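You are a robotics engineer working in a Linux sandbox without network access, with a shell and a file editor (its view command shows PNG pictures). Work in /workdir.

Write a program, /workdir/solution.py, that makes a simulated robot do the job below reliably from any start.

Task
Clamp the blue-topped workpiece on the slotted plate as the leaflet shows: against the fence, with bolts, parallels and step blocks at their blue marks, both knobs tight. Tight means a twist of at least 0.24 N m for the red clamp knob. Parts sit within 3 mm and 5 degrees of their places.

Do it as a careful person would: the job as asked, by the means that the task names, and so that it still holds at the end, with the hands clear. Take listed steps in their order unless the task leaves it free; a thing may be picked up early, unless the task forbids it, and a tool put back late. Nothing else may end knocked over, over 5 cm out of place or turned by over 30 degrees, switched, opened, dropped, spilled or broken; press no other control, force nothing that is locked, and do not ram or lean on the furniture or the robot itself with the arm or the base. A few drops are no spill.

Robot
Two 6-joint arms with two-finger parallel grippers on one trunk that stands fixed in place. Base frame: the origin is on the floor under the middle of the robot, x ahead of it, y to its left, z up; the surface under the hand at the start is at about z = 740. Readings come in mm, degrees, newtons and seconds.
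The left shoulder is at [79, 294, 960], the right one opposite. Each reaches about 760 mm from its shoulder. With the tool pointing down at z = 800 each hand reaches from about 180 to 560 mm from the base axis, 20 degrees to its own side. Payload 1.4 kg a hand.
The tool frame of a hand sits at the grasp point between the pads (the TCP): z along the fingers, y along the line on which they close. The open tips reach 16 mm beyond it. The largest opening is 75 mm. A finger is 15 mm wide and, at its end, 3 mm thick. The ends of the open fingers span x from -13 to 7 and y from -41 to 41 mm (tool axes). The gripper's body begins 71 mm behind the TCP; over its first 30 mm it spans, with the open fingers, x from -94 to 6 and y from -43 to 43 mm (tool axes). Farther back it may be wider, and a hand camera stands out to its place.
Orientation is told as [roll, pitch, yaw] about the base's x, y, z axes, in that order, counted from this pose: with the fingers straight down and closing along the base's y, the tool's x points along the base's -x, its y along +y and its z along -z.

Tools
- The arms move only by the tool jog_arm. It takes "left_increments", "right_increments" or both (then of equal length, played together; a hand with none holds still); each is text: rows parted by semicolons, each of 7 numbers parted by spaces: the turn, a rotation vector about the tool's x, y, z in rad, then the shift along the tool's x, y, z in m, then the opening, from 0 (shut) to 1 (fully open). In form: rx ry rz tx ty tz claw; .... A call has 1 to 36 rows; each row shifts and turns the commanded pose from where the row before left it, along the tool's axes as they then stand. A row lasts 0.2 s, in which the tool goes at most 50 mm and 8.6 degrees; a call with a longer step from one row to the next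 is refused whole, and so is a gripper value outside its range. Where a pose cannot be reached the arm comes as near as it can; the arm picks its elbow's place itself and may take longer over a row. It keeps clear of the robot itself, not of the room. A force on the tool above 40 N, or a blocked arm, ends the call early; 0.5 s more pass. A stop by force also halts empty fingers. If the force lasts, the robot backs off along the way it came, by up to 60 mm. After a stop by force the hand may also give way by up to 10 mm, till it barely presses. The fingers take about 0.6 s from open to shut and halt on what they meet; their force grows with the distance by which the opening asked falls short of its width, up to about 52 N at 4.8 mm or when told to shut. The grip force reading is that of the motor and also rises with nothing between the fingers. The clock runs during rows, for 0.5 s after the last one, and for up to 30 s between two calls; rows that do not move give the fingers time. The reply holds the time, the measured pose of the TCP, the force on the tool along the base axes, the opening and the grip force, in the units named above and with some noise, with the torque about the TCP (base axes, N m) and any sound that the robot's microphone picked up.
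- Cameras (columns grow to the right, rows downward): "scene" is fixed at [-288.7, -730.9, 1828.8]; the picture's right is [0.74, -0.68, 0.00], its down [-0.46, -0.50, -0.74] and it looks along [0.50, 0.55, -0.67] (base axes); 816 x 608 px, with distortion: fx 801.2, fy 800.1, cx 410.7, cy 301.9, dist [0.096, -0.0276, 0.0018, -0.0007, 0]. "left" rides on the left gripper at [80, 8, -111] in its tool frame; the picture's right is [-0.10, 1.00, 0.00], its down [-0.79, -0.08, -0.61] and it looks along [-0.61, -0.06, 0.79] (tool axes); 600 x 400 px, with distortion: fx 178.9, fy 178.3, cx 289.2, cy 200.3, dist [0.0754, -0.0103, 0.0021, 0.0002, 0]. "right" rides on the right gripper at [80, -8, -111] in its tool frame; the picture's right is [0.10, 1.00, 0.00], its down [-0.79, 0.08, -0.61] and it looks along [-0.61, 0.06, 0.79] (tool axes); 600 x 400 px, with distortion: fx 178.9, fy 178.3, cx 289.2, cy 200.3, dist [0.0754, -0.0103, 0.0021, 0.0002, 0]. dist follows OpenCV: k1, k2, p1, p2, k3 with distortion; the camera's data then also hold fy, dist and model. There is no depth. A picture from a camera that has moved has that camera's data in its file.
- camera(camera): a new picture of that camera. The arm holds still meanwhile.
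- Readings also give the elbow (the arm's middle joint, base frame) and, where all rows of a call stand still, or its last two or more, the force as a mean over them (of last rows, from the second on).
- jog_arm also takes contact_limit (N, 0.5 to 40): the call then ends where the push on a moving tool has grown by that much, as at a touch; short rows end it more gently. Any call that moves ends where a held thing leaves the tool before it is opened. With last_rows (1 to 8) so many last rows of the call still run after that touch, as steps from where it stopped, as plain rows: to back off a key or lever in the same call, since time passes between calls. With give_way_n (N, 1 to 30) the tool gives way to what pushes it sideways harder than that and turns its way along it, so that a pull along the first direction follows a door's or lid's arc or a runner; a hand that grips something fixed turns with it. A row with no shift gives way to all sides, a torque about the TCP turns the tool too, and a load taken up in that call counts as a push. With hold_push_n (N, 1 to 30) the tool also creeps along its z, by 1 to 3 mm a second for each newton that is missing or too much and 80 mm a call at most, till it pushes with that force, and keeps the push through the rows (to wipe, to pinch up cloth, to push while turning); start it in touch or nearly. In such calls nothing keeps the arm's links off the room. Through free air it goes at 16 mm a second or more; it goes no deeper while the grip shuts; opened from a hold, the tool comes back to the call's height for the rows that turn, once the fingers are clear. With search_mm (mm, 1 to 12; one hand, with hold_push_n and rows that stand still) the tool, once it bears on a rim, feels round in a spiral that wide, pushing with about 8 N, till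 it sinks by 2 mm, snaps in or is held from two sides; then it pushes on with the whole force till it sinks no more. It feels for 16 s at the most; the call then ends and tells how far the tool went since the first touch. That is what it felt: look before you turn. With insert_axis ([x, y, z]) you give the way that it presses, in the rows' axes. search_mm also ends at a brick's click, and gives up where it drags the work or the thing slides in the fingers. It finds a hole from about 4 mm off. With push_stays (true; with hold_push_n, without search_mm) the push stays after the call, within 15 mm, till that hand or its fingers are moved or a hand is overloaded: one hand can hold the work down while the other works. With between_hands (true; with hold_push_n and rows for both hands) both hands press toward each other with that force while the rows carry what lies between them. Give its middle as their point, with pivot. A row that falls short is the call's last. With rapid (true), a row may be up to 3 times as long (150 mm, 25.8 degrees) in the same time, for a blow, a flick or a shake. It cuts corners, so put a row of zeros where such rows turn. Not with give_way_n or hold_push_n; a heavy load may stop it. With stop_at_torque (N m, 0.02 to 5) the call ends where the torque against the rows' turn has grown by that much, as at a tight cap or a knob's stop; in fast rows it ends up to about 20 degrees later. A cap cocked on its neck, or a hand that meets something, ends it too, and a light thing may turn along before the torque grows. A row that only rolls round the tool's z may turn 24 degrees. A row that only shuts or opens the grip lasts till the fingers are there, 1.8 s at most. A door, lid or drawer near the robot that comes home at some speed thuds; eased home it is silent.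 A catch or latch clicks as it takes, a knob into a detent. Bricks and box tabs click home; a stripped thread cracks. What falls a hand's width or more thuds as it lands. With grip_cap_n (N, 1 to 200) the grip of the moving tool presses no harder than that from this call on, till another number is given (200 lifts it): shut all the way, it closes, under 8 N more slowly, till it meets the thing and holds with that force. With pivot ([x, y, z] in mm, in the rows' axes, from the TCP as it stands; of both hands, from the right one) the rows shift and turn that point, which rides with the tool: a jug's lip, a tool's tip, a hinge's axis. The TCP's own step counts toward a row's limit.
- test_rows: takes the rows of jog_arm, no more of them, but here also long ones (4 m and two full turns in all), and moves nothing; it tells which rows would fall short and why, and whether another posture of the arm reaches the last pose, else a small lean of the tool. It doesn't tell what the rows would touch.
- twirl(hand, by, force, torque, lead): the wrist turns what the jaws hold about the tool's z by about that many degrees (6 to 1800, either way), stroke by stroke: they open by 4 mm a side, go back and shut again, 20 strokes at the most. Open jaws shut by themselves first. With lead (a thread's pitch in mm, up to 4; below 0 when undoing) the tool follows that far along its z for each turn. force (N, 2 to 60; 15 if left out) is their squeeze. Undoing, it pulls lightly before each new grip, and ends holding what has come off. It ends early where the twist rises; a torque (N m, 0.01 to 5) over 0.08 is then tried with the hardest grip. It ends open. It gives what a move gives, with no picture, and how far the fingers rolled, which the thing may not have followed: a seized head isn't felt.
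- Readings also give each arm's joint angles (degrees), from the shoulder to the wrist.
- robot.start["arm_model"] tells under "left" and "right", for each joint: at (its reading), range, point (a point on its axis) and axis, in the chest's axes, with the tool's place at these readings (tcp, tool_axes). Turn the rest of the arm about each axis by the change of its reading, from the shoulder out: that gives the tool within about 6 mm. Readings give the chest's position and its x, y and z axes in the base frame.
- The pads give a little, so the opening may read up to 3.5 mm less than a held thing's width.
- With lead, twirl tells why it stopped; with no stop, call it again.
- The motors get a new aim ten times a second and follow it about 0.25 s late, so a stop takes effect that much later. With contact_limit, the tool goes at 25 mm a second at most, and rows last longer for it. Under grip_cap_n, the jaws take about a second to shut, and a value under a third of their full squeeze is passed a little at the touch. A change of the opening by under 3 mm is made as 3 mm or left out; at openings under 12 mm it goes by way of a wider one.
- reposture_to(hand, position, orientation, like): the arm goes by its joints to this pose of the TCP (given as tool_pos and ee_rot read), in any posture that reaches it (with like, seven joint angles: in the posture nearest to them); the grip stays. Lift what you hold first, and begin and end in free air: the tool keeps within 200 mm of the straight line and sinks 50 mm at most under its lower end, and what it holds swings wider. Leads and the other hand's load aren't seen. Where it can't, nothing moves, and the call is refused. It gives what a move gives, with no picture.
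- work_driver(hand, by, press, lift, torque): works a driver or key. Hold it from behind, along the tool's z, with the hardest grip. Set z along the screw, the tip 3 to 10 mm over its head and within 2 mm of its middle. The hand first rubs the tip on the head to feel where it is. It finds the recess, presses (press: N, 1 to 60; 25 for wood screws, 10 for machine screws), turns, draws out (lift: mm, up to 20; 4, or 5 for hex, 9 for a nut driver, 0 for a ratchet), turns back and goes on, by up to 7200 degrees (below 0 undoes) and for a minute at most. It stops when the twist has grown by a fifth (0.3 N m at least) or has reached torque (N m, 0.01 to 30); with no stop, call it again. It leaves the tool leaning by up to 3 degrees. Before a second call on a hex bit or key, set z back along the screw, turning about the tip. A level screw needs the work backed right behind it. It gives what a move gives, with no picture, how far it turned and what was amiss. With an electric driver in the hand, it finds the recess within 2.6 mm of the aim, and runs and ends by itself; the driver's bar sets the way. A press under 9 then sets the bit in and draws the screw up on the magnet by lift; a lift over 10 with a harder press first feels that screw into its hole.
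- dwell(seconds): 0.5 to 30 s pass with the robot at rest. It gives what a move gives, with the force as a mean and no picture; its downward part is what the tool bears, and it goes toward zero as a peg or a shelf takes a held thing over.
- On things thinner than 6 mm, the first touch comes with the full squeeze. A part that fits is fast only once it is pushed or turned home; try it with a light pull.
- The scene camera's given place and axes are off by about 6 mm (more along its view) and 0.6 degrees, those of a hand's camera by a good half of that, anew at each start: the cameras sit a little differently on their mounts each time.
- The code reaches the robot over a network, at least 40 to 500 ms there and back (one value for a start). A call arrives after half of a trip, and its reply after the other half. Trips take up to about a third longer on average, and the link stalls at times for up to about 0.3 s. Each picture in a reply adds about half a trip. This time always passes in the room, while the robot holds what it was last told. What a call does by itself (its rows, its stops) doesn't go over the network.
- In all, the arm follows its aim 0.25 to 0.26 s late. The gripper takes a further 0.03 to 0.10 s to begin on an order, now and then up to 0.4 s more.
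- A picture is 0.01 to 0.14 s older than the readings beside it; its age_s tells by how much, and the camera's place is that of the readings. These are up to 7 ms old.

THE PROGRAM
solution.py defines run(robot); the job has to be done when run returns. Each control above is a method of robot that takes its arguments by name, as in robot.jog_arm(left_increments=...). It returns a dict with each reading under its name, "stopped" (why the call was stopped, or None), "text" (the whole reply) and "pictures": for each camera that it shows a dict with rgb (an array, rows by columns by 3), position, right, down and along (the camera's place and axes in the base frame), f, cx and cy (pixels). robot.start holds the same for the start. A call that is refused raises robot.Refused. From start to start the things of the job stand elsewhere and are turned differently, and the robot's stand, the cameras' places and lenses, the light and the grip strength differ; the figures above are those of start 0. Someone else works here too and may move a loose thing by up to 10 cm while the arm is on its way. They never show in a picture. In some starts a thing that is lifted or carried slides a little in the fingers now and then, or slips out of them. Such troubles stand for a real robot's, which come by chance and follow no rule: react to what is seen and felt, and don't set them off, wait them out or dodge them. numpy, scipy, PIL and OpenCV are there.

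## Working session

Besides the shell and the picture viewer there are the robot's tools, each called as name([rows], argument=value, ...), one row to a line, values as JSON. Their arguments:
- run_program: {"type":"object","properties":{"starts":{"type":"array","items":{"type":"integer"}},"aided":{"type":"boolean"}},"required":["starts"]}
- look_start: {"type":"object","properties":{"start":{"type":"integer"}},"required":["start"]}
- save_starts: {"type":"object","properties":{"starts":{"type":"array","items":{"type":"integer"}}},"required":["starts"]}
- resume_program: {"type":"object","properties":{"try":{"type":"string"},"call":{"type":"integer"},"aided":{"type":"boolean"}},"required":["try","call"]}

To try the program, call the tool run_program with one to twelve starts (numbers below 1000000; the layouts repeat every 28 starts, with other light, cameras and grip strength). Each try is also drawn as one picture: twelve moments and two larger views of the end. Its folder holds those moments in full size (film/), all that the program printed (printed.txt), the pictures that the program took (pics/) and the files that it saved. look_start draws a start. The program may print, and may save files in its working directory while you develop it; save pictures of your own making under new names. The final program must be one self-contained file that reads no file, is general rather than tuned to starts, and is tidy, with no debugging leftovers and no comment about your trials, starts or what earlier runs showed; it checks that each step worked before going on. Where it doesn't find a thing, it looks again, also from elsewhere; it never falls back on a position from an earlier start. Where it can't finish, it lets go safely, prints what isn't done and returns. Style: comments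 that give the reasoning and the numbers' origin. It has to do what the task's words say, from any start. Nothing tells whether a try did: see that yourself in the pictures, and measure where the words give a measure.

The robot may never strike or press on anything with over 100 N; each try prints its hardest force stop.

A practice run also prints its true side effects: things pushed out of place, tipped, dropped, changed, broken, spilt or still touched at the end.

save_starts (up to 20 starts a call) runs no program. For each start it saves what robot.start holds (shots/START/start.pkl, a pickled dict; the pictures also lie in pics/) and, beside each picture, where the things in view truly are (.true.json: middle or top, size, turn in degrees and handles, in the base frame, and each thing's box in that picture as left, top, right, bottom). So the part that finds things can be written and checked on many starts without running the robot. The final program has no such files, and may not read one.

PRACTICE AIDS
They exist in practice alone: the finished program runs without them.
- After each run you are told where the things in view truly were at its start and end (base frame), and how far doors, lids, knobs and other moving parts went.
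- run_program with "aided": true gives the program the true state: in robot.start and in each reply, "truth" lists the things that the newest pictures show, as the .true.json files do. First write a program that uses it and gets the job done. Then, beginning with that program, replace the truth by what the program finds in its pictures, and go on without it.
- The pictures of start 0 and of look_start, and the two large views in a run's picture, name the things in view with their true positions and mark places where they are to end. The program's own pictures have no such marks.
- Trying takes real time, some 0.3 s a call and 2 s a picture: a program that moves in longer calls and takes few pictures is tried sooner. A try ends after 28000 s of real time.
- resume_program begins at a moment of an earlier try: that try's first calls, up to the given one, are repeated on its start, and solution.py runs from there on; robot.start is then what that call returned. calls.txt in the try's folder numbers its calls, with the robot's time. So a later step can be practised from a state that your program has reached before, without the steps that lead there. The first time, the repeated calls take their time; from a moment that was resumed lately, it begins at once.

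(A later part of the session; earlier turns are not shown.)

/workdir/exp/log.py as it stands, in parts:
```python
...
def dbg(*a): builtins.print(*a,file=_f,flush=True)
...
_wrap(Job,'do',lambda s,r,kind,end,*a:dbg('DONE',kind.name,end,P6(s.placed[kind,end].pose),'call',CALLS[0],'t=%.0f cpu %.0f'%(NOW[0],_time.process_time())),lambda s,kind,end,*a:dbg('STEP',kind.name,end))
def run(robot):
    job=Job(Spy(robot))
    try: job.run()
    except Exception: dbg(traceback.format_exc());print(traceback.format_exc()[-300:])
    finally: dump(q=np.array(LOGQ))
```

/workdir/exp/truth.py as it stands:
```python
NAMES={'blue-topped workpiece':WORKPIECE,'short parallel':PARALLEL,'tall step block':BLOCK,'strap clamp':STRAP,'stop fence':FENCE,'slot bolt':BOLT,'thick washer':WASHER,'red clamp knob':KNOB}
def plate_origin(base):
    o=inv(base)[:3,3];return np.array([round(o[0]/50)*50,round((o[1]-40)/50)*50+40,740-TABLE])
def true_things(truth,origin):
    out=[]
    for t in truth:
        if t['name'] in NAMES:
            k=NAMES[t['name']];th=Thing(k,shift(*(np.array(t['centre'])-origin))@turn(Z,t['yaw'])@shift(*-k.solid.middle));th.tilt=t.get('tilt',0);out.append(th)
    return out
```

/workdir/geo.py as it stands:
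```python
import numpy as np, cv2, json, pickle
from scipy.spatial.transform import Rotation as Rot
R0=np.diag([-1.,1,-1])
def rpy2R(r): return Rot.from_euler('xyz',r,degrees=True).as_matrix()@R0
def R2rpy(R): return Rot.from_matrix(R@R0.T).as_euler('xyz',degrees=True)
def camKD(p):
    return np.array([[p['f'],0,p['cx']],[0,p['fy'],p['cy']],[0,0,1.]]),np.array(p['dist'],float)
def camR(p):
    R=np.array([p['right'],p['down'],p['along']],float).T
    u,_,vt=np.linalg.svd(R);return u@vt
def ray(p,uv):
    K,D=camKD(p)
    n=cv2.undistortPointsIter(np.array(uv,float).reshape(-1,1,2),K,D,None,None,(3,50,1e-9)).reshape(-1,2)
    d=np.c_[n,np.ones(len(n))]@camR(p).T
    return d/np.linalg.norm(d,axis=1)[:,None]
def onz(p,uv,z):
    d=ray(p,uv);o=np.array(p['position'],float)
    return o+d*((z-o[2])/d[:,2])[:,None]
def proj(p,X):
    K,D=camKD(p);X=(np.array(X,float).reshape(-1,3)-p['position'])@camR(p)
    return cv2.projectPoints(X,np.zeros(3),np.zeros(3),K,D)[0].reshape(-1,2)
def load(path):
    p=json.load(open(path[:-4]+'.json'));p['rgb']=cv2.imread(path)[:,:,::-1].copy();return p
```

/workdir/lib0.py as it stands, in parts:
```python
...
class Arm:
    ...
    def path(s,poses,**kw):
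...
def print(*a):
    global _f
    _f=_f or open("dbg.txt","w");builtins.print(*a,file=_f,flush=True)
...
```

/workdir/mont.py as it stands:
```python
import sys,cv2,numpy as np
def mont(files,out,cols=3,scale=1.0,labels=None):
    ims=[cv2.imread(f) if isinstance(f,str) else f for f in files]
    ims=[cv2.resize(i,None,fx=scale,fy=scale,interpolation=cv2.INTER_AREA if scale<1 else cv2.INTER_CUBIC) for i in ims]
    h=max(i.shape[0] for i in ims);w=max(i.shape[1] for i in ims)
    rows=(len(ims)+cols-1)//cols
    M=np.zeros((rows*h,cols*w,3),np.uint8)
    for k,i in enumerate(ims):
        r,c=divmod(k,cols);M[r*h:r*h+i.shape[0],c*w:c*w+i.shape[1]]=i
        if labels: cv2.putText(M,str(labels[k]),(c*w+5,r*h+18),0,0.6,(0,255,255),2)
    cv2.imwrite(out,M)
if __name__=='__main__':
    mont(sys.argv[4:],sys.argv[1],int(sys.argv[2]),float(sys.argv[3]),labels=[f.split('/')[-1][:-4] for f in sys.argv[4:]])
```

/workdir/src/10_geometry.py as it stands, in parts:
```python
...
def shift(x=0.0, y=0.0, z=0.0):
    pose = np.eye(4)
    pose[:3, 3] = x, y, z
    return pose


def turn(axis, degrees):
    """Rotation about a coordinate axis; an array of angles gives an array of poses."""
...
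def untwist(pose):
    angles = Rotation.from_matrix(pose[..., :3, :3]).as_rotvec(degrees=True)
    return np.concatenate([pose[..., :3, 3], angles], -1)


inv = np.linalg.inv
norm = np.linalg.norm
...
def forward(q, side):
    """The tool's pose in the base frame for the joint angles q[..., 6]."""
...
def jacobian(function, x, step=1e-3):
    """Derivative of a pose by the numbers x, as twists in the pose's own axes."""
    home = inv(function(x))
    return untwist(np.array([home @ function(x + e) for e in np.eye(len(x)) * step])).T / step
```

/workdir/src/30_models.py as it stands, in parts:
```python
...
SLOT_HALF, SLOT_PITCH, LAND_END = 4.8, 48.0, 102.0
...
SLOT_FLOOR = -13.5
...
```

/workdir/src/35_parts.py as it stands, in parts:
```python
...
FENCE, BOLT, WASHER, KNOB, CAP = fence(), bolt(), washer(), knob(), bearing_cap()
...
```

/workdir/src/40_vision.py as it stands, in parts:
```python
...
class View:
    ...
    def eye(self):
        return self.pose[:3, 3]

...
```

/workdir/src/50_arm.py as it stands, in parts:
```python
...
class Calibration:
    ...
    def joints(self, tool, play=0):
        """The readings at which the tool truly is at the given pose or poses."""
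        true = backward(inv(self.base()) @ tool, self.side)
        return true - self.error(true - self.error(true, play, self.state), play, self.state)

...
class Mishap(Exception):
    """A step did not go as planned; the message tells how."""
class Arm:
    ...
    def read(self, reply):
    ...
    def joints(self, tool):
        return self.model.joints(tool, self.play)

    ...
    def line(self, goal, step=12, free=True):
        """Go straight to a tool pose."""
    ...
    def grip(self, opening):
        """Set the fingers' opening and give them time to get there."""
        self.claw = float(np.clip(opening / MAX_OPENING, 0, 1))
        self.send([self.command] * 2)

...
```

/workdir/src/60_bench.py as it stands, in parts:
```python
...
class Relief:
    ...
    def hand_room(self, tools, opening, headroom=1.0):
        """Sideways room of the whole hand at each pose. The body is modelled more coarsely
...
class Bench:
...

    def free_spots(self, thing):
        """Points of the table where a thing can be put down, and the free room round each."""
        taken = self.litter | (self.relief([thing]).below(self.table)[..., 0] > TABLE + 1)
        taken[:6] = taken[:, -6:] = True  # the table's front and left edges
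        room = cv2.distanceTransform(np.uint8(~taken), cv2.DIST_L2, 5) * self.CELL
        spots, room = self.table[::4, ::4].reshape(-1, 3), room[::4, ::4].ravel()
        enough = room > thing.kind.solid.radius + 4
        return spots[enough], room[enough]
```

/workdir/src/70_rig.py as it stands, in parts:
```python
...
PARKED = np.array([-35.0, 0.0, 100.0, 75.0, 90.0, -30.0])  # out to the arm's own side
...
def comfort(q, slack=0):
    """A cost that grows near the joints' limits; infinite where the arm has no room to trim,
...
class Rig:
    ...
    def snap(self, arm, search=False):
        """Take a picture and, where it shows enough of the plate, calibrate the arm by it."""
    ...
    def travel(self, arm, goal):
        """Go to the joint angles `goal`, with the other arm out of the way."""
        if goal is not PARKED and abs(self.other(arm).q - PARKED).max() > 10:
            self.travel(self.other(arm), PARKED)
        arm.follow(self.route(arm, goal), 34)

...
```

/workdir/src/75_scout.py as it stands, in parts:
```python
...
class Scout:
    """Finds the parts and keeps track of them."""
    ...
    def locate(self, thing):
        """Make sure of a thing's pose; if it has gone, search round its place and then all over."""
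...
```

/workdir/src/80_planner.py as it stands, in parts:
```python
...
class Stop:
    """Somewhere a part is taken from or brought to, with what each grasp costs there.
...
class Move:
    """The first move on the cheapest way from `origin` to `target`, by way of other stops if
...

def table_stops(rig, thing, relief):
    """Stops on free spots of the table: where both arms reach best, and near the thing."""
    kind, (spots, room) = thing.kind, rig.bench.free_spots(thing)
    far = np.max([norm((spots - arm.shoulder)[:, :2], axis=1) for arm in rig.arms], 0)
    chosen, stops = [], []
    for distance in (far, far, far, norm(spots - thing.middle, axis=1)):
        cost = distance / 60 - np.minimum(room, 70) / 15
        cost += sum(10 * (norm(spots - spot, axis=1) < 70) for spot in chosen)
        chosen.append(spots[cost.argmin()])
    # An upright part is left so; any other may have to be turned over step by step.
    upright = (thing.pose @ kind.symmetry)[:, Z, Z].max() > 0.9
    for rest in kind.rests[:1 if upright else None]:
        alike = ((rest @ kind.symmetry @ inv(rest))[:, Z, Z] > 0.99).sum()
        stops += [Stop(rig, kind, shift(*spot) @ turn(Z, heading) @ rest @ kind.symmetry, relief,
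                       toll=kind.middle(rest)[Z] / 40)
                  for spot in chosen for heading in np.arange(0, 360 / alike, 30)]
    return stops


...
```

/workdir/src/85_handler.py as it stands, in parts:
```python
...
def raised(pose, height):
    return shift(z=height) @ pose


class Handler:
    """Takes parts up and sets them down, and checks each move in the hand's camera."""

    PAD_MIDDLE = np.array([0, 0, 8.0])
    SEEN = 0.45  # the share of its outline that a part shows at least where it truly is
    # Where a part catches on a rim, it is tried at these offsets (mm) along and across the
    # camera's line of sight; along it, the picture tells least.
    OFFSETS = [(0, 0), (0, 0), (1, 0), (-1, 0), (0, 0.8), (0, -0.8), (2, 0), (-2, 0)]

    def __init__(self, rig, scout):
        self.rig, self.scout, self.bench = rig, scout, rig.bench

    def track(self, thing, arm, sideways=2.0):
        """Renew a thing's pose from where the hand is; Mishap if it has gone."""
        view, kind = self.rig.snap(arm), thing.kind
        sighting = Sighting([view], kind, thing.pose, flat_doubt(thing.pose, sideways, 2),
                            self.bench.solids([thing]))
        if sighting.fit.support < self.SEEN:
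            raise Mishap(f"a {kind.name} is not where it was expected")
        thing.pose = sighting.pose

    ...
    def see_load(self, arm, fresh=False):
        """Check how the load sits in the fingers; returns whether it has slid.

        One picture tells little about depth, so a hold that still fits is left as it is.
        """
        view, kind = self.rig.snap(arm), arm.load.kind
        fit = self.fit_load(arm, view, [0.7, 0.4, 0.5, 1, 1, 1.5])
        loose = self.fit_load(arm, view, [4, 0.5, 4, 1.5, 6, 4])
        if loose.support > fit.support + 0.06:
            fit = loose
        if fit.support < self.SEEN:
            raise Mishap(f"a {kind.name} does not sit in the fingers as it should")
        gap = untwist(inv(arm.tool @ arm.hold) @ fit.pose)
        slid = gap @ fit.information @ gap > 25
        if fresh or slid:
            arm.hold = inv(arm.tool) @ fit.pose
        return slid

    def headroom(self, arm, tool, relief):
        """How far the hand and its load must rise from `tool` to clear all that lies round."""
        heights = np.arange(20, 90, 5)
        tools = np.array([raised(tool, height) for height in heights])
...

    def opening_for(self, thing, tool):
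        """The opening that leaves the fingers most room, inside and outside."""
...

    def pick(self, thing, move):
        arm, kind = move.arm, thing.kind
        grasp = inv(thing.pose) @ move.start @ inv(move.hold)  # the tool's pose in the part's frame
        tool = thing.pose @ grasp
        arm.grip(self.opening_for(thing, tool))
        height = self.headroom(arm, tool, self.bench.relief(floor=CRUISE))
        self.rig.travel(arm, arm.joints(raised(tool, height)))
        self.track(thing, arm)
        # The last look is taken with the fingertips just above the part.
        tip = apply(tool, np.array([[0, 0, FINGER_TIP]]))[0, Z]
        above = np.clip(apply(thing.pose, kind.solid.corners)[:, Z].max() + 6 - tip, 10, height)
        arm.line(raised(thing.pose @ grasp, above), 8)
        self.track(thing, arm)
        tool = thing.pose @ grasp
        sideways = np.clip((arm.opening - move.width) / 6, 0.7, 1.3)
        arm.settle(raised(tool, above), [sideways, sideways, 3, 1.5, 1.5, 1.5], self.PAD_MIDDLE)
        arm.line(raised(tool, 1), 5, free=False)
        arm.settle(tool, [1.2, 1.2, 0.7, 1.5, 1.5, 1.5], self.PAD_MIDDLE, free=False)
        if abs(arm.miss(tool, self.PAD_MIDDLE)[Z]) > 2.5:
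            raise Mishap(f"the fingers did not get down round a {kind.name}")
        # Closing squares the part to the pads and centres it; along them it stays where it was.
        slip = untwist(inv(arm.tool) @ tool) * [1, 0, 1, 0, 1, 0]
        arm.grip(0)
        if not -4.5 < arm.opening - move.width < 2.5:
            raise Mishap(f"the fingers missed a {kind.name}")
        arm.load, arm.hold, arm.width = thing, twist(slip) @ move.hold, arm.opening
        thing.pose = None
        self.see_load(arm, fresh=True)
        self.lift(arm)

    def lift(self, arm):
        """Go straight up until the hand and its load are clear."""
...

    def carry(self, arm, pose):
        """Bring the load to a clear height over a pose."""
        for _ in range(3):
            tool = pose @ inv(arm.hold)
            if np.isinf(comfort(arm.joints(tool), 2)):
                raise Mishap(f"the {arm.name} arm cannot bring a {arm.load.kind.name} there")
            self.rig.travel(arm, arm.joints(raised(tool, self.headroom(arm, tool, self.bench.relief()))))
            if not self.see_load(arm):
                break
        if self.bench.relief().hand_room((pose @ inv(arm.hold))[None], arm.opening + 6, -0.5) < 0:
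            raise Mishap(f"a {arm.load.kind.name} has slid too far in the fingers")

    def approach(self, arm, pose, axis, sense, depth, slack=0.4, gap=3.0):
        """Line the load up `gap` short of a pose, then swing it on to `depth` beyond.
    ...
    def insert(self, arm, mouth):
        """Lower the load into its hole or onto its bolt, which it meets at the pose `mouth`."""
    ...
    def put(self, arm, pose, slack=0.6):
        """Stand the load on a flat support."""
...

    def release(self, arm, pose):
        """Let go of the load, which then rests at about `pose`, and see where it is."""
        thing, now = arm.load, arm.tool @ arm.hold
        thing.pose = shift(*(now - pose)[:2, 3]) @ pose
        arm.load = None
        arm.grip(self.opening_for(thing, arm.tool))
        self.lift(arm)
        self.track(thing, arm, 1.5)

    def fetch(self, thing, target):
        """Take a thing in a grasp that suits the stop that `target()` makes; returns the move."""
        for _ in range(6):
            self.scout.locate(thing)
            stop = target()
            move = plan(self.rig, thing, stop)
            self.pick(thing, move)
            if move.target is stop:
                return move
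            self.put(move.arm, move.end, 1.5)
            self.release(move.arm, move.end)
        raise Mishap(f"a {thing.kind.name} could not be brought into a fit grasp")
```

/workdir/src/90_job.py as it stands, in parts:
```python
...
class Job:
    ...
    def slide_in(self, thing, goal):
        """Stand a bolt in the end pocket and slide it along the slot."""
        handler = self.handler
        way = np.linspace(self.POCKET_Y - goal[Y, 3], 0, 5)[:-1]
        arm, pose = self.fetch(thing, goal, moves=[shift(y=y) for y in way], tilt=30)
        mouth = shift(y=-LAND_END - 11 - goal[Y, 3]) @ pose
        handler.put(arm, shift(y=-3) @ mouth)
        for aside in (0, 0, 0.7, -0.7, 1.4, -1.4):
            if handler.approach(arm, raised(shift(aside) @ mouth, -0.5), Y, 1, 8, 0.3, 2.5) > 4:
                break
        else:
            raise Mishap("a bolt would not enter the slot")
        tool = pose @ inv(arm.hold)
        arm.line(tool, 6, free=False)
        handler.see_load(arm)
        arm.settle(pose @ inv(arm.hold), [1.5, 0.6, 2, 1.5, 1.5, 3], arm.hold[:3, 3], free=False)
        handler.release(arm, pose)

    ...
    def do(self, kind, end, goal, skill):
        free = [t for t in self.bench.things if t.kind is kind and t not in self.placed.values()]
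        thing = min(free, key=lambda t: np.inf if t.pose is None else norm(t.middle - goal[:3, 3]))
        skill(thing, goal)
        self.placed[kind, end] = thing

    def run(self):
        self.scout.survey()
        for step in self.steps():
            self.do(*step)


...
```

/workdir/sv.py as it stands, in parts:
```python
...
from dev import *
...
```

View /workdir/tmp/t.png

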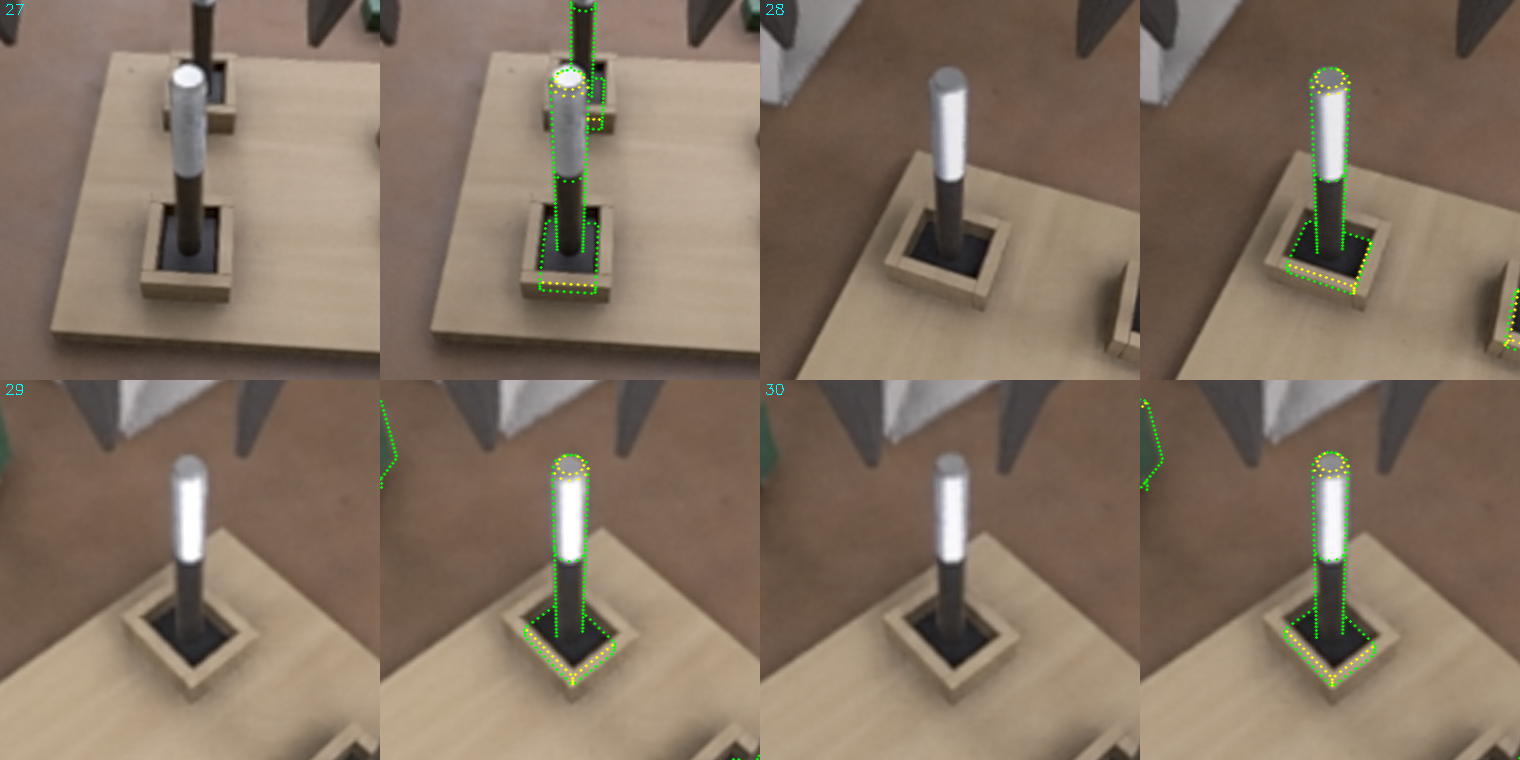

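```bash
cd /workdir && export OMP_NUM_THREADS=1 && cat > ed.py <<'E'
def sub(f,a,b):
    f='/workdir/'+f;s=open(f).read();assert s.count(a)==1,(f,s.count(a),a);open(f,'w').write(s.replace(a,b))
def between(f,a,b,new):
    f='/workdir/'+f;s=open(f).read();i=s.index(a);j=s.index(b,i) if b else len(s);open(f,'w').write(s[:i]+new+s[j:])
E
python - <<'E'
from ed import *
H='src/85_handler.py'
sub(H,"    SEEN = 0.45  # the share of its outline that a part shows at least where it truly is\n","    HELD = 0.3  # the share of its outline that a held part shows at least\n")
sub(H,"if sighting.fit.support < self.SEEN:","if sighting.score < Scout.LIKELY:")
sub(H,"if fit.support < self.SEEN:","if fit.support < self.HELD:")
sub(H,'''        self.see_load(arm, fresh=True)
        self.lift(arm)
''','''        self.see_load(arm, fresh=True)
''')
sub(H,'''            self.pick(thing, move)
''','''            self.pick(thing, move)
            self.lift(move.arm)
''')
open('/workdir/'+H,'a').write('''
    def set_aside(self, arm):
        """Put the load down on a free spot of the table, however it sits in the fingers."""
        thing, relief = arm.load, self.bench.relief()
        self.lift(arm)
        spots = table_spots(self.rig, thing.kind, arm.tool[:3, 3])
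        poses = np.array([shift(*spot) @ turn(Z, heading) @ rest @ same for spot in spots
                          for heading in range(0, 360, 30) for rest in thing.kind.rests
                          for same in thing.kind.symmetry])
        tools = poses @ inv(arm.hold)
        cost = comfort(arm.joints(tools)) + 6 * tools[:, Z, Z] - poses[:, Z, Z]
        best = np.argsort(cost)[:min(60, np.isfinite(cost).sum())]
        if not len(best):
            raise Mishap(f"there is nowhere to put a {thing.kind.name} down")
        # If it has slid up between the fingers, it must be let go just above the table.
        gaps = np.arange(0, 40, 2)
        room = np.array([relief.hand_room(raised(tools[best], gap), arm.opening + 6) for gap in gaps])
        lowest = np.where(room.max(0) > 1, gaps[(room > 1).argmax(0)], 99)
        choice = (cost[best] + lowest).argmin()
        tool = raised(tools[best[choice]], lowest[choice])
        self.rig.travel(arm, arm.joints(raised(tool, self.headroom(arm, tool, relief))))
        self.rig.snap(arm)
        arm.line(raised(tool, -1), 5, free=False)
        self.let_go(arm, poses[best[choice]])

    def recover(self):
        """After a mishap: empty the hands safely and take them clear."""
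        for arm in self.rig.arms:
            if arm.load:
                arm.grip(0)
                pose = arm.tool @ arm.hold
                if arm.opening < 2.5:
                    arm.load.pose, arm.load = pose, None  # the search begins where it fell
                elif in_slot(arm.load.kind, pose):
                    self.let_go(arm, pose)
                else:
                    self.set_aside(arm)
            elif arm.claw == 0:
                arm.grip(arm.opening + 8)
            if abs(arm.q - PARKED).max() > 10:
                self.lift(arm)
''')
sub(H,'''    def release(self, arm, pose):
        """Let go of the load, which then rests at about `pose`, and see where it is."""
        thing, now = arm.load, arm.tool @ arm.hold
        thing.pose = shift(*(now - pose)[:2, 3]) @ pose
        arm.load = None
        arm.grip(self.opening_for(thing, arm.tool))
        self.lift(arm)
        self.track(thing, arm, 1.5)
''','''    def let_go(self, arm, pose):
        """Let go of the load, which then rests at about `pose`, and lift the hand off it."""
        thing, now = arm.load, arm.tool @ arm.hold
        thing.pose = shift(*(now - pose)[:2, 3]) @ pose
        arm.grip(self.opening_for(thing, arm.tool))
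        arm.load = None
        self.lift(arm)

    def release(self, arm, pose):
        """Let go of the load and see where it has come to rest."""
        thing = arm.load
        self.let_go(arm, pose)
        self.track(thing, arm, 1.5)
''')
sub(H,'''class Handler:
''','''def in_slot(kind, pose):
    """Whether a bolt's head is under the lips of the middle slot."""
    return (kind is BOLT and abs(pose[X, 3]) < 3 and abs(pose[Y, 3]) < LAND_END + 9
            and pose[Z, 3] < SLOT_FLOOR + 4 and pose[Z, Z] > 0.98)


class Handler:
''')
P='src/80_planner.py'
between(P,'def table_stops','    # An upright part is left so','''def table_spots(rig, kind, point, but=()):
    """Free spots of the table: three where both arms reach best, and one near a point."""
    spots, room = rig.bench.free_spots(kind, but)
    far = np.max([norm((spots - arm.shoulder)[:, :2], axis=1) for arm in rig.arms], 0)
    chosen = []
    for distance in (far, far, far, norm(spots - point, axis=1)):
        cost = distance / 60 - np.minimum(room, 70) / 15
        cost += sum(10 * (norm(spots - spot, axis=1) < 70) for spot in chosen)
        chosen.append(spots[cost.argmin()])
    return chosen


def table_stops(rig, thing, relief):
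    kind, stops = thing.kind, []
    spots = table_spots(rig, kind, thing.middle, [thing])
''')
sub(P,"for spot in chosen for heading","for spot in spots for heading")
B='src/60_bench.py'
sub(B,'''def free_spots(self, thing):
        """Points of the table where a thing can''','''def free_spots(self, kind, but):
        """Points of the table where a part can''')
sub(B,"self.relief([thing]).below","self.relief(but).below")
sub(B,"room > thing.kind.solid.radius","room > kind.solid.radius")
J='src/90_job.py'
between(J,"        way = np.linspace(self.POCKET_Y","        tool = pose @ inv(arm.hold)\n        arm.line(tool, 6",'''        if thing.pose is not None and in_slot(BOLT, thing.pose):
            self.scout.locate(thing)
        if thing.pose is not None and in_slot(BOLT, thing.pose):
            relief = self.bench.relief([thing])
            move = Move(Stop(self.rig, BOLT, thing.pose @ BOLT.symmetry, relief),
                        Stop(self.rig, BOLT, goal @ BOLT.symmetry, relief))
            handler.pick(thing, move)
            arm, pose = move.arm, min(goal @ BOLT.symmetry, key=lambda p: norm(untwist(inv(p) @ move.start)))
        else:
            way = np.linspace(self.POCKET_Y - goal[Y, 3], 0, 5)[:-1]
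            arm, pose = self.fetch(thing, goal, moves=[shift(y=y) for y in way], tilt=30)
            mouth = shift(y=-LAND_END - 11 - goal[Y, 3]) @ pose
            handler.put(arm, shift(y=-3) @ mouth)
            for aside in (0, 0, 0.7, -0.7, 1.4, -1.4):
                if handler.approach(arm, raised(shift(aside) @ mouth, -0.5), Y, 1, 8, 0.3, 2.5) > 4:
                    break
            else:
                raise Mishap("a bolt would not enter the slot")
''')
between(J,"        skill(thing, goal)\n","    def run(self)",'''        for attempt in range(4):
            try:
                skill(thing, goal)
                break
            except Mishap as mishap:
                print(f"{kind.name}: {mishap}")
                self.handler.recover()
        else:
            raise Mishap(f"a {kind.name} could not be placed")
        self.placed[kind, end] = thing

''')
sub('exp/log.py',"def run(robot):","def print(*a): dbg('PRINT',*a,'t=%.0f'%NOW[0])\ndef run(robot):")
sub('exp/log.py',"print(traceback.format_exc()[-300:])","builtins.print(traceback.format_exc()[-100:])")
E
python build.py exp/truth.py exp/log.py; cat > sl.sh <<'E'
#!/bin/bash
# short log: sl.sh run
grep -E "^(STEP|DONE|PRINT| pick|  approach|  lower|  !!|Traceback|[A-Za-z<>_.]*(Error|Mishap))|SLID" /workdir/runs/$1/dbg.txt | grep -v ^STEP | cut -c1-${2:-150}
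E
chmod +x sl.sh
```

```text
(no output)
```

run_program(starts=[7,0], aided=true)

```text
start 7: the program ran to its end; ended at 1397 s after 1039 calls; force stops 0; side effects: none; picture: runs/020_start7/film.png
truly, at the start (base frame, mm): stop fence middle [455.0, -243.0, 767.0], turned 92.0 degrees; blue-topped workpiece middle [246.0, 243.0, 750.0], turned 174.0 degrees; slot bolt middle [510.0, -238.0, 787.0], turned -90.0 degrees; short parallel middle [317.0, 170.0, 748.0], turned -45.0 degrees; tall step block middle [584.0, 229.0, 762.0], turned -43.0 degrees; strap clamp middle [341.0, 316.0, 745.0], turned 37.0 degrees; thick washer middle [360.0, -238.0, 759.0], turned -90.0 degrees; slot bolt middle [510.0, -306.0, 787.0], turned -90.0 degrees; short parallel middle [350.0, 257.0, 748.0], turned -91.0 degrees; tall step block middle [579.0, 296.0, 762.0], turned 6.0 degrees; strap clamp middle [500.0, 218.0, 745.0], turned 113.0 degrees; thick washer middle [360.0, -306.0, 759.0], turned -90.0 degrees; red clamp knob middle [254.0, -113.0, 750.0], turned 171.0 degrees; red clamp knob middle [268.0, -348.0, 750.0], turned 118.0 degrees; clamping kit board middle [400.0, -272.0, 752.0], turned -90.0 degrees; bearing cap middle [330.0, -405.0, 746.0], turned 0.0 degrees
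truly, at the end (base frame, mm): stop fence middle [432.0, -10.0, 779.0], turned 90.0 degrees; blue-topped workpiece middle [400.0, -12.0, 796.0], turned 90.0 degrees; slot bolt middle [400.0, 32.0, 795.0], turned 88.0 degrees; short parallel middle [388.0, -30.0, 778.0], turned -89.0 degrees; tall step block middle [400.0, -88.0, 792.0], turned -90.0 degrees; strap clamp middle [400.0, 43.0, 811.0], turned 90.0 degrees; thick washer middle [360.0, -238.0, 759.0], turned -90.0 degrees; slot bolt middle [400.0, -52.0, 795.0], turned -91.0 degrees; short parallel middle [389.0, 10.0, 778.0], turned -90.0 degrees; tall step block middle [398.0, 69.0, 792.0], turned 91.0 degrees; strap clamp middle [402.0, -62.0, 811.0], turned -89.0 degrees; thick washer middle [360.0, -306.0, 759.0], turned -90.0 degrees; red clamp knob middle [254.0, -113.0, 750.0], turned 171.0 degrees; red clamp knob middle [268.0, -348.0, 750.0], turned 118.0 degrees; milling setup leaflet middle [685.0, -38.0, 873.0], turned -91.0 degrees; clamping kit board middle [399.0, -272.0, 752.0], turned -90.0 degrees
                                ~~~~^^^^^^^^^^^^^
TypeError: 'NoneType' object is not subscriptable

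start 0: the program ran to its end; ended at 366 s after 167 calls; force stops 0; side effects: none; picture: runs/020_start0/film.png
truly, at the start (base frame, mm): stop fence middle [513.0, -128.0, 759.0], turned -157.0 degrees; blue-topped workpiece middle [262.0, 321.0, 750.0], turned 96.0 degrees; slot bolt middle [532.0, -226.0, 787.0], turned -93.0 degrees; short parallel middle [271.0, 242.0, 748.0], turned 72.0 degrees; tall step block middle [543.0, 124.0, 762.0], turned 83.0 degrees; strap clamp middle [409.0, 266.0, 745.0], turned -82.0 degrees; thick washer middle [382.0, -218.0, 759.0], turned -93.0 degrees; slot bolt middle [529.0, -294.0, 787.0], turned -93.0 degrees; short parallel middle [352.0, 281.0, 748.0], turned -173.0 degrees; tall step block middle [645.0, 345.0, 762.0], turned -131.0 degrees; strap clamp middle [538.0, 216.0, 745.0], turned -94.0 degrees; thick washer middle [379.0, -286.0, 759.0], turned -93.0 degrees; red clamp knob middle [253.0, -9.0, 750.0], turned -31.0 degrees; red clamp knob middle [317.0, -272.0, 758.0], turned 178.0 degrees; short gib strip middle [273.0, -486.0, 751.0], turned 0.0 degrees; long gib strip middle [323.0, -498.0, 751.0], turned 0.0 degrees
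truly, at the end (base frame, mm): stop fence middle [513.0, -128.0, 759.0], turned -157.0 degrees; blue-topped workpiece middle [262.0, 321.0, 750.0], turned 96.0 degrees; slot bolt middle [275.0, 61.0, 779.0], turned 121.0 degrees; short parallel middle [271.0, 242.0, 748.0], turned 72.0 degrees; tall step block middle [543.0, 124.0, 762.0], turned 83.0 degrees; strap clamp middle [409.0, 266.0, 745.0], turned -82.0 degrees; thick washer middle [382.0, -218.0, 759.0], turned -93.0 degrees; slot bolt middle [528.0, -293.0, 787.0], turned -93.0 degrees; short parallel middle [352.0, 281.0, 748.0], turned -173.0 degrees; tall step block middle [645.0, 345.0, 762.0], turned -131.0 degrees; strap clamp middle [538.0, 216.0, 745.0], turned -94.0 degrees; thick washer middle [379.0, -286.0, 759.0], turned -93.0 degrees; red clamp knob middle [253.0, -9.0, 750.0], turned -31.0 degrees; red clamp knob middle [317.0, -272.0, 758.0], turned 178.0 degrees; short gib strip middle [273.0, -486.0, 751.0], turned 0.0 degrees; long gib strip middle [323.0, -498.0, 751.0], turned 0.0 degrees
   raise Mishap(f"a {kind.name} could not be placed")
<run_path>.Mishap: a bolt could not be placed
```

```bash
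cd /workdir && ./sl.sh 020_start7 130; echo; sed -n '/^STEP/,/PRINT/p' runs/020_start0/dbg.txt | head -40 | cut -c1-170
```

```text
 pick bolt right cost 1.5 w 8 tilt 8 q [  9.  52.  72.  50.  84. -35.] hold [   4.    0.   40.  -66. -160.    4.] to (0.0 43.0 -13
   see_load SLID (1.5 -117.8 11.2 yaw 89.2 tilt 2.1) err [ 1.3  1.4 -0.7] yaw -1 T2
PRINT bolt: a bolt does not sit in the fingers as it should t=132
 pick bolt right cost 1.4 w 8 tilt 0 q [ 60.  36. 104.  40.  88. -73.] hold [   0.    0.   40.   69. -166.   -0.] to (0.0 43.0 -13
  approach ->0.6 (-0.0 -116.2 -14.1 yaw -89.6 tilt 0.6) F [1.5, 0.2, 1.8]
  approach ->1.5 (-0.8 -111.5 -13.5 yaw -89.5 tilt 0.7) F [-3.6, -3.5, -0.6]
  approach ->1.4 (-1.0 -111.6 -13.9 yaw -90.7 tilt 0.2) F [-1.0, -2.2, 1.0]
  approach ->1.1 (-1.1 -111.9 -13.2 yaw -89.1 tilt 0.7) F [-3.6, -2.7, 0.3]
  approach ->1.0 (-1.3 -112.0 -14.0 yaw -89.3 tilt 0.4) F [6.3, 0.2, -2.1]
  approach ->0.8 (0.6 -112.2 -13.0 yaw -90.7 tilt 0.9) F [-0.2, -1.5, 0.8]
  approach ->1.1 (-1.5 -111.9 -13.2 yaw -89.6 tilt 0.5) F [1.9, -1.6, -2.7]
PRINT bolt: a bolt would not enter the slot t=234
 pick bolt right cost 1.4 w 8 tilt 0 q [ 48.  38. 102.  41.  88.  61.] hold [ -0.  -0.  40. 166.  69.   0.] to (0.0 43.0 -13.5 yaw
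  approach ->0.5 (0.5 -116.1 -14.0 yaw 89.9 tilt 0.3) F [1.1, -0.3, 1.9]
  approach ->3.7 (-0.8 -109.3 -14.0 yaw 92.2 tilt 0.1) F [1.6, -2.2, 1.5]
  approach ->-0.1 (-2.9 -113.1 -13.8 yaw 89.7 tilt 0.1) F [1.4, -1.1, -1.2]
  approach ->1.2 (-0.2 -111.8 -12.9 yaw 90.6 tilt 0.5) F [-0.7, -1.7, 0.7]
  approach ->1.0 (-1.2 -112.0 -14.0 yaw 91.7 tilt 0.9) F [1.4, -0.6, -0.1]
  approach ->1.3 (-0.6 -111.7 -13.0 yaw 90.1 tilt 0.5) F [-3.3, -2.4, 0.2]
  approach ->4.7 (-0.6 -108.3 -13.6 yaw 90.2 tilt 0.6) F [4.2, 0.1, -1.5]
DONE bolt 1 (-0.1 42.5 -13.6 yaw 90.1 tilt 0.1) call 275 t=361 cpu 37
 pick bolt right cost 1.4 w 8 tilt 7 q [-1. 52. 73. 49. 88. -0.] hold [   4.    0.   40. -123. -123.    8.] to (0.0 -43.0 -13.5 ya
   see_load SLID (0.1 -115.9 14.8 yaw 89.3 tilt 1.7) err [-0.  -0.1 -0.1] yaw 1 T2
  approach ->0.7 (-1.5 -116.5 -14.2 yaw 90.3 tilt 0.4) F [-0.4, 0.1, 1.0]
  approach ->-0.1 (-0.1 -113.1 -14.3 yaw 91.3 tilt 1.1) F [1.3, -3.0, 5.0]
  approach ->0.9 (-1.6 -112.1 -14.4 yaw 90.7 tilt 0.7) F [0.1, -1.4, 0.0]
  approach ->-0.1 (1.2 -113.1 -14.7 yaw 91.8 tilt 1.0) F [-0.8, -2.6, 6.6]
  approach ->4.3 (-0.6 -108.7 -14.1 yaw 90.9 tilt 0.6) F [-3.0, -2.8, 1.0]
DONE bolt -1 (-0.1 -41.9 -13.7 yaw 89.9 tilt 0.1) call 403 t=497 cpu 42
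 pick fence right cost 1.7 w 56 tilt 8 q [ 7. 43. 92. 38. 89.  6.] hold [   7.   -0.   29.  123. -123.   -8.] to (32.0 0.0 -10.0 y
  approach ->1.7 (31.4 -0.6 -1.7 yaw -91.2 tilt 0.4) F [0.1, -0.9, 1.2]
  approach ->1.5 (31.3 -0.7 -1.5 yaw -89.9 tilt 0.7) F [-4.1, -3.1, 0.7]
  approach ->3.1 (33.5 -0.9 -3.1 yaw -89.3 tilt 0.7) F [-2.2, -0.7, -0.3]
  approach ->2.1 (29.7 -2.2 -2.1 yaw -90.6 tilt 0.6) F [-7.4, -6.0, 0.1]
  approach ->-0.1 (32.0 -0.7 0.1 yaw -89.9 tilt 0.5) F [-2.0, -1.3, -0.5]
  approach ->1.9 (31.5 -1.8 -1.9 yaw -89.8 tilt 0.4) F [-0.5, 0.5, 1.2]
  approach ->1.3 (30.3 -1.7 -1.3 yaw -90.0 tilt 1.2) F [-5.1, -3.6, 0.4]
  approach ->2.1 (28.4 -2.3 -2.1 yaw -89.6 tilt 0.1) F [-2.2, -1.5, 0.1]
PRINT fence: a fence would not go in t=634
 pick fence right cost 1.6 w 56 tilt 8 q [ 54.  37. 106.  30.  88.  -4.] hold [  -1.   -0.   29. -123. -123.    8.] to (32.0 0.0 -
   see_load SLID (-125.7 10.0 -31.1 yaw 149.8 tilt 2.1) err [ 1.1  1.4 -0.9] yaw 1
   see_load SLID (32.5 -2.5 12.3 yaw 89.9 tilt 0.5) err [ 1.7  0.4 -1.5] yaw 1 T2
  approach ->2.1 (32.4 0.1 -2.1 yaw 90.1 tilt 0.3) F [0.6, -0.1, 1.1]
  approach ->2.3 (32.9 -0.1 -2.3 yaw 90.1 tilt 0.6) F [-3.6, -3.2, -0.4]
  approach ->3.3 (35.1 0.8 -3.3 yaw 90.4 tilt 0.3) F [-0.6, 0.4, 0.2]
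  lower (34.5 -0.2 -11.8 yaw 89.9 tilt 0.3)
DONE fence 0 (32.2 -0.1 -10.8 yaw 89.7 tilt 0.0) call 624 t=744 cpu 52
 pick parallel right cost 3.5 w 10 tilt 23 q [62. 53. 77. 28. 95. 18.] hold [ -18.   -0.   31. -115. -115.   23.] to (-11.7 -20.0 
  approach ->-0.1 (-11.7 -20.1 0.1 yaw 90.5 tilt 0.5) F [-0.1, 0.3, 1.8]
DONE parallel -1 (-12.0 -20.0 -0.0 yaw 90.8 tilt 0.0) call 678 t=820 cpu 56
 pick parallel left cost 3.5 w 10 tilt 23 q [ 11.  13. 149.  -5.  95.   9.] hold [ -18.   -0.   31. -115. -115.   23.] to (-11.7 2
  approach ->-0.1 (-11.6 19.5 0.1 yaw 90.1 tilt 0.5) F [-1.2, -1.4, 2.3]
DONE parallel 1 (-11.2 19.8 0.1 yaw 89.6 tilt 0.0) call 706 t=862 cpu 58
 pick workpiece left cost 3.0 w 50 tilt 0 q [ 16.  16. 141.  23.  91.   9.] hold [   7.    0.   30.   -0. -180.   -0.] to (-1.2 0.
   see_load SLID (-153.4 252.6 -29.4 yaw -6.4 tilt 0.5) err [ 0.6 -0.5  0.8] yaw -0
  approach ->-0.7 (0.5 -1.2 16.7 yaw -90.3 tilt 0.3) F [-3.6, 5.6, 0.8]
DONE workpiece 0 (0.2 -1.6 15.5 yaw -90.2 tilt 0.1) call 730 t=903 cpu 61
 pick step block left cost 2.3 w 25 tilt 23 q [  7.  60.  65.  36.  78. -35.] hold [   9.    0.   16.   -0. -158.   -0.] to (0.0 -
  approach ->0.2 (0.1 -78.8 -0.2 yaw -90.1 tilt 0.1) F [0.9, 0.0, 0.2]
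DONE step block -1 (-0.5 -78.0 -0.2 yaw -89.8 tilt 0.0) call 756 t=944 cpu 64
 pick step block left cost 3.9 w 27 tilt 23 q [ -2.  71.  38.  69.  69. -87.] hold [   9.   -9.   37. -115. -115.   23.] to (0.0 7
  approach ->0.7 (0.7 78.5 -0.7 yaw 90.0 tilt 0.7) F [-3.0, 3.4, 0.0]
DONE step block 1 (-1.0 78.8 -0.3 yaw 91.2 tilt 0.0) call 791 t=994 cpu 67
 pick strap left cost 2.8 w 24 tilt 0 q [ 16.  57.  71.  51.  91. -52.] hold [  -2.   -0.   17. -180.   -0.   -0.] to (-125.0 10.0
  !! MISHAP the left arm was stopped (stopped in row 8 (left hand): the held thing left the tool; the commanded pose is now the me
PRINT strap: the left arm was stopped (stopped in row 8 (left hand): the held thing left the tool; the commanded pose is now the m
 pick strap left cost 2.8 w 24 tilt 0 q [ 16.  57.  71.  51.  91. -46.] hold [  -2.   -0.   17. -180.   -0.   -0.] to (-125.0 10.0
   see_load SLID (95.7 226.7 -30.3 yaw 120.3 tilt 0.8) err [ 0.7 -0.4 -0.1] yaw 0
  approach ->-0.4 (-124.7 8.8 -29.8 yaw 179.9 tilt 0.3) F [-1.4, 0.5, 1.1]
 pick strap right cost 1.3 w 24 tilt 0 q [ 49.  42. 100.  38.  88.  50.] hold [  -2.   -0.   17. -180.   -0.   -0.] to (-0.3 -54.5
  approach ->4.8 (-1.8 -55.7 59.0 yaw -89.3 tilt 1.1) F [-1.0, -1.3, -0.9]
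  lower (2.1 -52.0 37.0 yaw -90.0 tilt 0.9)
DONE strap -1 (1.5 -52.1 35.7 yaw -89.6 tilt 0.1) call 881 t=1158 cpu 80
 pick strap left cost 4.8 w 24 tilt 22 q [-12.  49.  98.  55.  83.  22.] hold [  0.   0.  21.   0. 158.   0.] to (-0.1 55.3 36.0 y
   see_load SLID (-58.9 327.0 -28.8 yaw 36.9 tilt 0.2) err [ 0.  -0.   1.4] yaw -0
  approach ->3.5 (-0.8 55.5 60.8 yaw 89.7 tilt 0.4) F [0.5, -0.8, 1.0]
PRINT strap: a strap does not go all the way down t=1228
 pick strap left cost 1.8 w 24 tilt 0 q [  47.   21.  139.   20.   91. -104.] hold [  -2.   -0.   17. -180.   -0.   -0.] to (-0.2 
  approach ->3.6 (-0.3 55.3 60.4 yaw 91.0 tilt 0.6) F [0.1, -0.3, 0.6]
PRINT strap: a strap does not go all the way down t=1307
 pick strap left cost 1.3 w 24 tilt 0 q [ 43.  34. 115.  31.  91.  42.] hold [  -2.   -0.   17. -180.   -0.   -0.] to (-0.2 55.3 3
  approach ->3.5 (-0.8 56.1 60.8 yaw 90.0 tilt 0.5) F [-1.3, 2.0, -0.4]
  lower (0.6 52.9 36.6 yaw 89.9 tilt 0.4)
DONE strap 1 (-0.0 52.8 35.6 yaw 90.0 tilt 0.1) call 1034 t=1384 cpu 96
Traceback (most recent call last):
TypeError: 'NoneType' object is not subscriptable

STEP bolt 1
    snap 27 r t=120 plate n=0 s=0.00 UNLOCKED
    snap 28 r t=126 plate n=58 s=0.90 UNLOCKED
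   sightings bolt [27, 28] 0.97+0.57 [ 132. -266.   18.] | 0.38+0.28 [ 163. -258.  -14.] | 0.41+0.24 [ 134. -301.  -16.] | 0.20+0.11 [ 110. -248.  -15.]
   sightings strap [27, 28] 0.18+0.23 [ 135. -256.   12.] | 0.19+0.14 [ 137. -262.  -11.] | 0.08+0.14 [ 129. -239.   13.]
   sightings step block [27, 28] 0.21+0.14 [ 140. -266.    3.]
  inspect bolt (132.0 -265.6 -21.2 yaw 87.0 tilt 0.3) err [0.2 0.4 1. ] yaw -0 cpu 25
 pick bolt right cost 1.7 w 8 tilt 15 q [  8.  53.  72.  45.  80. -34.] hold [   5.    0.   38.  -64. -153.    8.] to (0.0 43.0 -13.5 yaw 90.0 tilt 0.0)
     grip 23.7 -> 24.0
    snap 29 r t=132 plate n=1074 s=0.82 [-0.4 -1.3  1.   0.  -0.1  0.1]
     sight c=0.88 s=0.42 n=94
   track bolt (131.6 -265.1 -21.2 yaw 87.2 tilt 0.3) moved [ 0.6  0.4 -0.1 -0.  -0.   0.2] err [-0.2  0.9  1. ] yaw 0
    snap 30 r t=134 plate n=1049 s=0.82 [-0.3 -0.7  0.1 -0.  -0.1  0. ]
     sight c=0.90 s=0.38 n=93
   track bolt (131.5 -265.0 -21.4 yaw 87.4 tilt 0.2) moved [ 0.   0.1 -0.1 -0.   0.   0.2] err [-0.4  1.   0.8] yaw 0
     settle 1 [-0.41  0.07  0.7  -0.23 -0.01  0.29] ()
     settle 1 [ 0.33  0.71 -0.49 -0.21  0.25 -0.02] ()
     grip 0.0 -> 6.6
    snap 31 r t=144 plate n=901 s=0.77 [ 0.2 -0.9 -0.3 -0.1 -0.  -0. ]
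     load s=0.19 n=13 [-0.2 -0.  -0.   0.1 -0.2 -0.1] d2=0
     load s=0.54 n=10 [-1.6  0.2 -1.3 -1.3 -7.7 -0.4] d2=323
   see_load SLID (134.2 -259.6 -18.7 yaw 88.8 tilt 7.6) err [-0.8  1.2  3.2] yaw 3
    snap 32 r t=150 plate n=745 s=0.87 [-0.2  0.5 -0.   0.  -0.   0.1]
     load s=0.21 n=34 [-0.2 -0.2 -0.  -0.1 -0.3  0.7] d2=2
     load s=0.28 n=41 [ 0.8  0.2  1.3 -0.6  6.8 -2.1] d2=222
PRINT bolt: a bolt does not sit in the fingers as it should t=150
```

```bash
cd /workdir && export OMP_NUM_THREADS=1 && cat > tmp/kp.py <<'E'
import sys;sys.path.insert(0,'/workdir')
from dev import *
for run in('020_start7','020_start0'):
  Q=pickle.load(open(f'/workdir/runs/{run}/log.pkl','rb'))['q']
  for side in(1,-1):
    q=Q[Q[:,1]==side];T=[]
    if len(q)<40: continue
    for r in q:
        J=np.kron(np.eye(2),forward(r[8:14],side)[:3,:3])@jacobian(lambda x:forward(x,side),r[8:14])
        J[:3]*=180/np.pi/1000
        T.append(J.T@r[14:20])
    T=np.array(T);E=np.radians(q[:,8:14]-q[:,2:8]);ok=abs(E).max(1)<.06
    for j in range(6):
        A=np.c_[E[ok,j],np.ones(ok.sum())];c=np.linalg.lstsq(A,T[ok,j],rcond=None)[0];print(run,side,j+1,'kp %.1f off %.2f res %.3f  sd %.3f'%(*c,(A@c-T[ok,j]).std(),T[ok,j].std()))
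E
python tmp/kp.py; grep -n -m12 -B3 "see_load" runs/020_start7/dbg.txt | cut -c1-120 | grep -v "^--" | head -48
```

```text
020_start7 1 1 kp 25.8 off -0.07 res 0.277  sd 0.302
020_start7 1 2 kp 16.8 off 0.00 res 0.658  sd 0.686
020_start7 1 3 kp 38.3 off 0.20 res 0.961  sd 1.036
020_start7 1 4 kp 6.4 off 0.13 res 0.776  sd 0.780
020_start7 1 5 kp 0.2 off 0.01 res 0.137  sd 0.137
020_start7 1 6 kp 2.8 off -0.00 res 0.122  sd 0.123
020_start7 -1 1 kp 32.4 off 0.05 res 0.262  sd 0.296
020_start7 -1 2 kp 26.7 off 0.04 res 0.718  sd 0.831
020_start7 -1 3 kp 50.9 off 0.17 res 1.016  sd 1.100
020_start7 -1 4 kp -5.2 off 0.07 res 0.838  sd 0.839
020_start7 -1 5 kp 4.8 off 0.04 res 0.120  sd 0.128
020_start7 -1 6 kp 6.2 off -0.00 res 0.109  sd 0.115
020_start0 1 1 kp 30.8 off -0.03 res 0.268  sd 0.279
020_start0 1 2 kp 20.2 off -0.17 res 0.794  sd 0.829
020_start0 1 3 kp 63.5 off -0.26 res 1.012  sd 1.188
020_start0 1 4 kp -16.3 off -0.10 res 0.867  sd 0.874
020_start0 1 5 kp 0.8 off 0.01 res 0.114  sd 0.114
020_start0 1 6 kp 5.3 off 0.01 res 0.150  sd 0.153
54-    snap 31 r t=118 plate n=1016 s=0.80 [ 0.4 -0.2  0.5  0.  -0.  -0.1]
55-     load s=0.29 n=13 [-0.3  0.2  0.  -0.8 -1.   0.3] d2=11
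56-     load s=0.47 n=8 [-0.2  0.  -0.3 -0.5 -2.   0.5] d2=23
57:   see_load  (111.3 -224.7 -21.7 yaw 89.8 tilt 2.8) err [1.  1.3 0.4] yaw -0 T1
58-    snap 32 r t=123 plate n=752 s=0.90 [-0.4  0.2 -0.2  0.1  0.1  0. ]
59-     load s=0.34 n=42 [ 0.4  0.   0.1 -0.3  0.9  0.2] d2=16
60-     load s=0.48 n=43 [-0.4  0.   1.4  0.6  2.8  0.4] d2=44
61:   see_load SLID (1.5 -117.8 11.2 yaw 89.2 tilt 2.1) err [ 1.3  1.4 -0.7] yaw -1 T2
62-    snap 33 r t=125 plate n=778 s=0.89 [ 0.3 -0.4 -0.2  0.   0.  -0. ]
63-     load s=0.52 n=43 [-0.  -0.  -0.   0.1  0.1 -0.2] d2=0
64-     load s=0.52 n=43 [-0.2  0.   0.2  0.1  0.2 -0.5] d2=0
65:   see_load  (2.5 -116.0 14.9 yaw 90.5 tilt 0.3) err [ 1.3  1.2 -0.9] yaw -0 T1
66-    snap 34 r t=127 plate n=656 s=0.89 [ 0.4  0.4  0.4  0.1 -0.  -0. ]
67-     load s=0.35 n=34 [-0.  -0.  -0.   0.1  0.1 -0.1] d2=0
68-     load s=0.31 n=35 [-0.  -0.3  0.7  1.7  2.  -0.4] d2=43
69:   see_load  (-0.1 -117.6 -12.2 yaw 89.6 tilt 0.1) err [ 0.8  1.3 -1. ] yaw -0 T1
95-    snap 41 r t=169 plate n=361 s=0.75 [-0.6  0.7  0.7  0.  -0.   0.2]
96-     load s=0.79 n=35 [-0.5  0.1 -0.2 -0.  -0.2 -0.1] d2=15
97-     load s=0.81 n=35 [-1.   0.2  0.4 -0.1  0.1 -0.6] d2=18
98:   see_load  (-128.5 7.5 -29.7 yaw 89.9 tilt 0.7) err [-0.1 -0.3  0.4] yaw -0
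99-    snap 42 r t=179 plate n=597 s=0.93 [-0.6  1.7 -0.1  0.2  0.1  0.1]
100-     load s=0.61 n=36 [-0.1 -0.1 -0.   0.2 -0.1  0. ] d2=1
101-     load s=0.62 n=36 [-0.3 -0.   0.2  0.3  0.   0. ] d2=2
102:   see_load  (4.5 -115.6 11.2 yaw -89.9 tilt 0.2) err [0.3 0.4 0.4] yaw -1
103-    snap 43 r t=181 plate n=560 s=0.91 [0.1 0.  0.2 0.  0.1 0. ]
104-     load s=0.41 n=35 [-0.   0.  -0.  -0.   0.  -0.3] d2=0
105-     load s=0.36 n=33 [ 1.4  0.2 -1.  -1.2  0.3 -0.8] d2=13
106:   see_load  (1.3 -116.9 -11.2 yaw -90.2 tilt 0.3) err [0.1 0.1 0. ] yaw -0
108-    snap 44 r t=184 plate n=561 s=0.91 [ 0.3 -0.   0.1 -0.   0.1 -0. ]
109-     load s=0.51 n=16 [-0.   0.  -0.  -0.1  0.  -0.3] d2=0
110-     load s=0.50 n=20 [ 0.3 -0.  -0.4 -0.1 -0.1 -0.7] d2=0
111:   see_load  (0.0 -115.2 -13.8 yaw -90.2 tilt 0.6) err [ 0.8 -0.6  0.4] yaw -1 T1
113-    snap 45 r t=186 plate n=566 s=0.91 [-0.1 -0.2  0.  -0.   0.1  0. ]
114-     load s=0.48 n=16 [ 0.   0.  -0.  -0.1  0.  -0.3] d2=0
115-     load s=0.56 n=23 [ 0.4 -0.  -0.5 -0.1 -0.2 -0.8] d2=0
116:   see_load  (-0.0 -115.4 -13.9 yaw -89.9 tilt 0.6) err [ 0.7 -0.7  0.3] yaw -1 T1
118-    snap 46 r t=188 plate n=566 s=0.92 [-0.1 -0.1 -0.  -0.   0.1  0. ]
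119-     load s=0.45 n=16 [ 0.   0.  -0.  -0.1  0.1 -0.3] d2=0
120-     load s=0.59 n=26 [ 0.6 -0.  -0.7 -0.2 -0.2 -0.6] d2=1
121:   see_load  (-0.2 -115.5 -13.9 yaw -89.6 tilt 0.6) err [0.6 0.1 0.3] yaw -1 T1
124-    snap 47 r t=190 plate n=558 s=0.91 [ 0.3 -0.   0.2  0.   0.1 -0. ]
125-     load s=0.55 n=32 [ 0.1  0.  -0.  -0.2  0.2 -0.2] d2=0
126-     load s=0.55 n=31 [ 1.1  0.  -1.3 -0.3 -0.3 -0.4] d2=1
127:   see_load  (1.4 -116.3 -12.6 yaw -90.6 tilt 0.0) err [ 0.4 -0.3  0.6] yaw -1
130-    snap 48 r t=194 plate n=567 s=0.91 [ 0.3 -0.4 -0.2 -0.   0.1 -0.1]
131-     load s=0.55 n=11 [-0.1 -0.  -0.  -0.  -0.  -0.2] d2=0
132-     load s=0.56 n=11 [-0.2 -0.   0.1 -0.   0.1 -0.8] d2=0
133:   see_load  (1.6 -112.2 -13.7 yaw -90.1 tilt 0.4) err [ 0.5 -0.4 -0.5] yaw -1
```

```bash
cd /workdir && export OMP_NUM_THREADS=1 && python sv.py 020_start7 50 load 31 32 34 41 44 48
```

```text
(no output)
```

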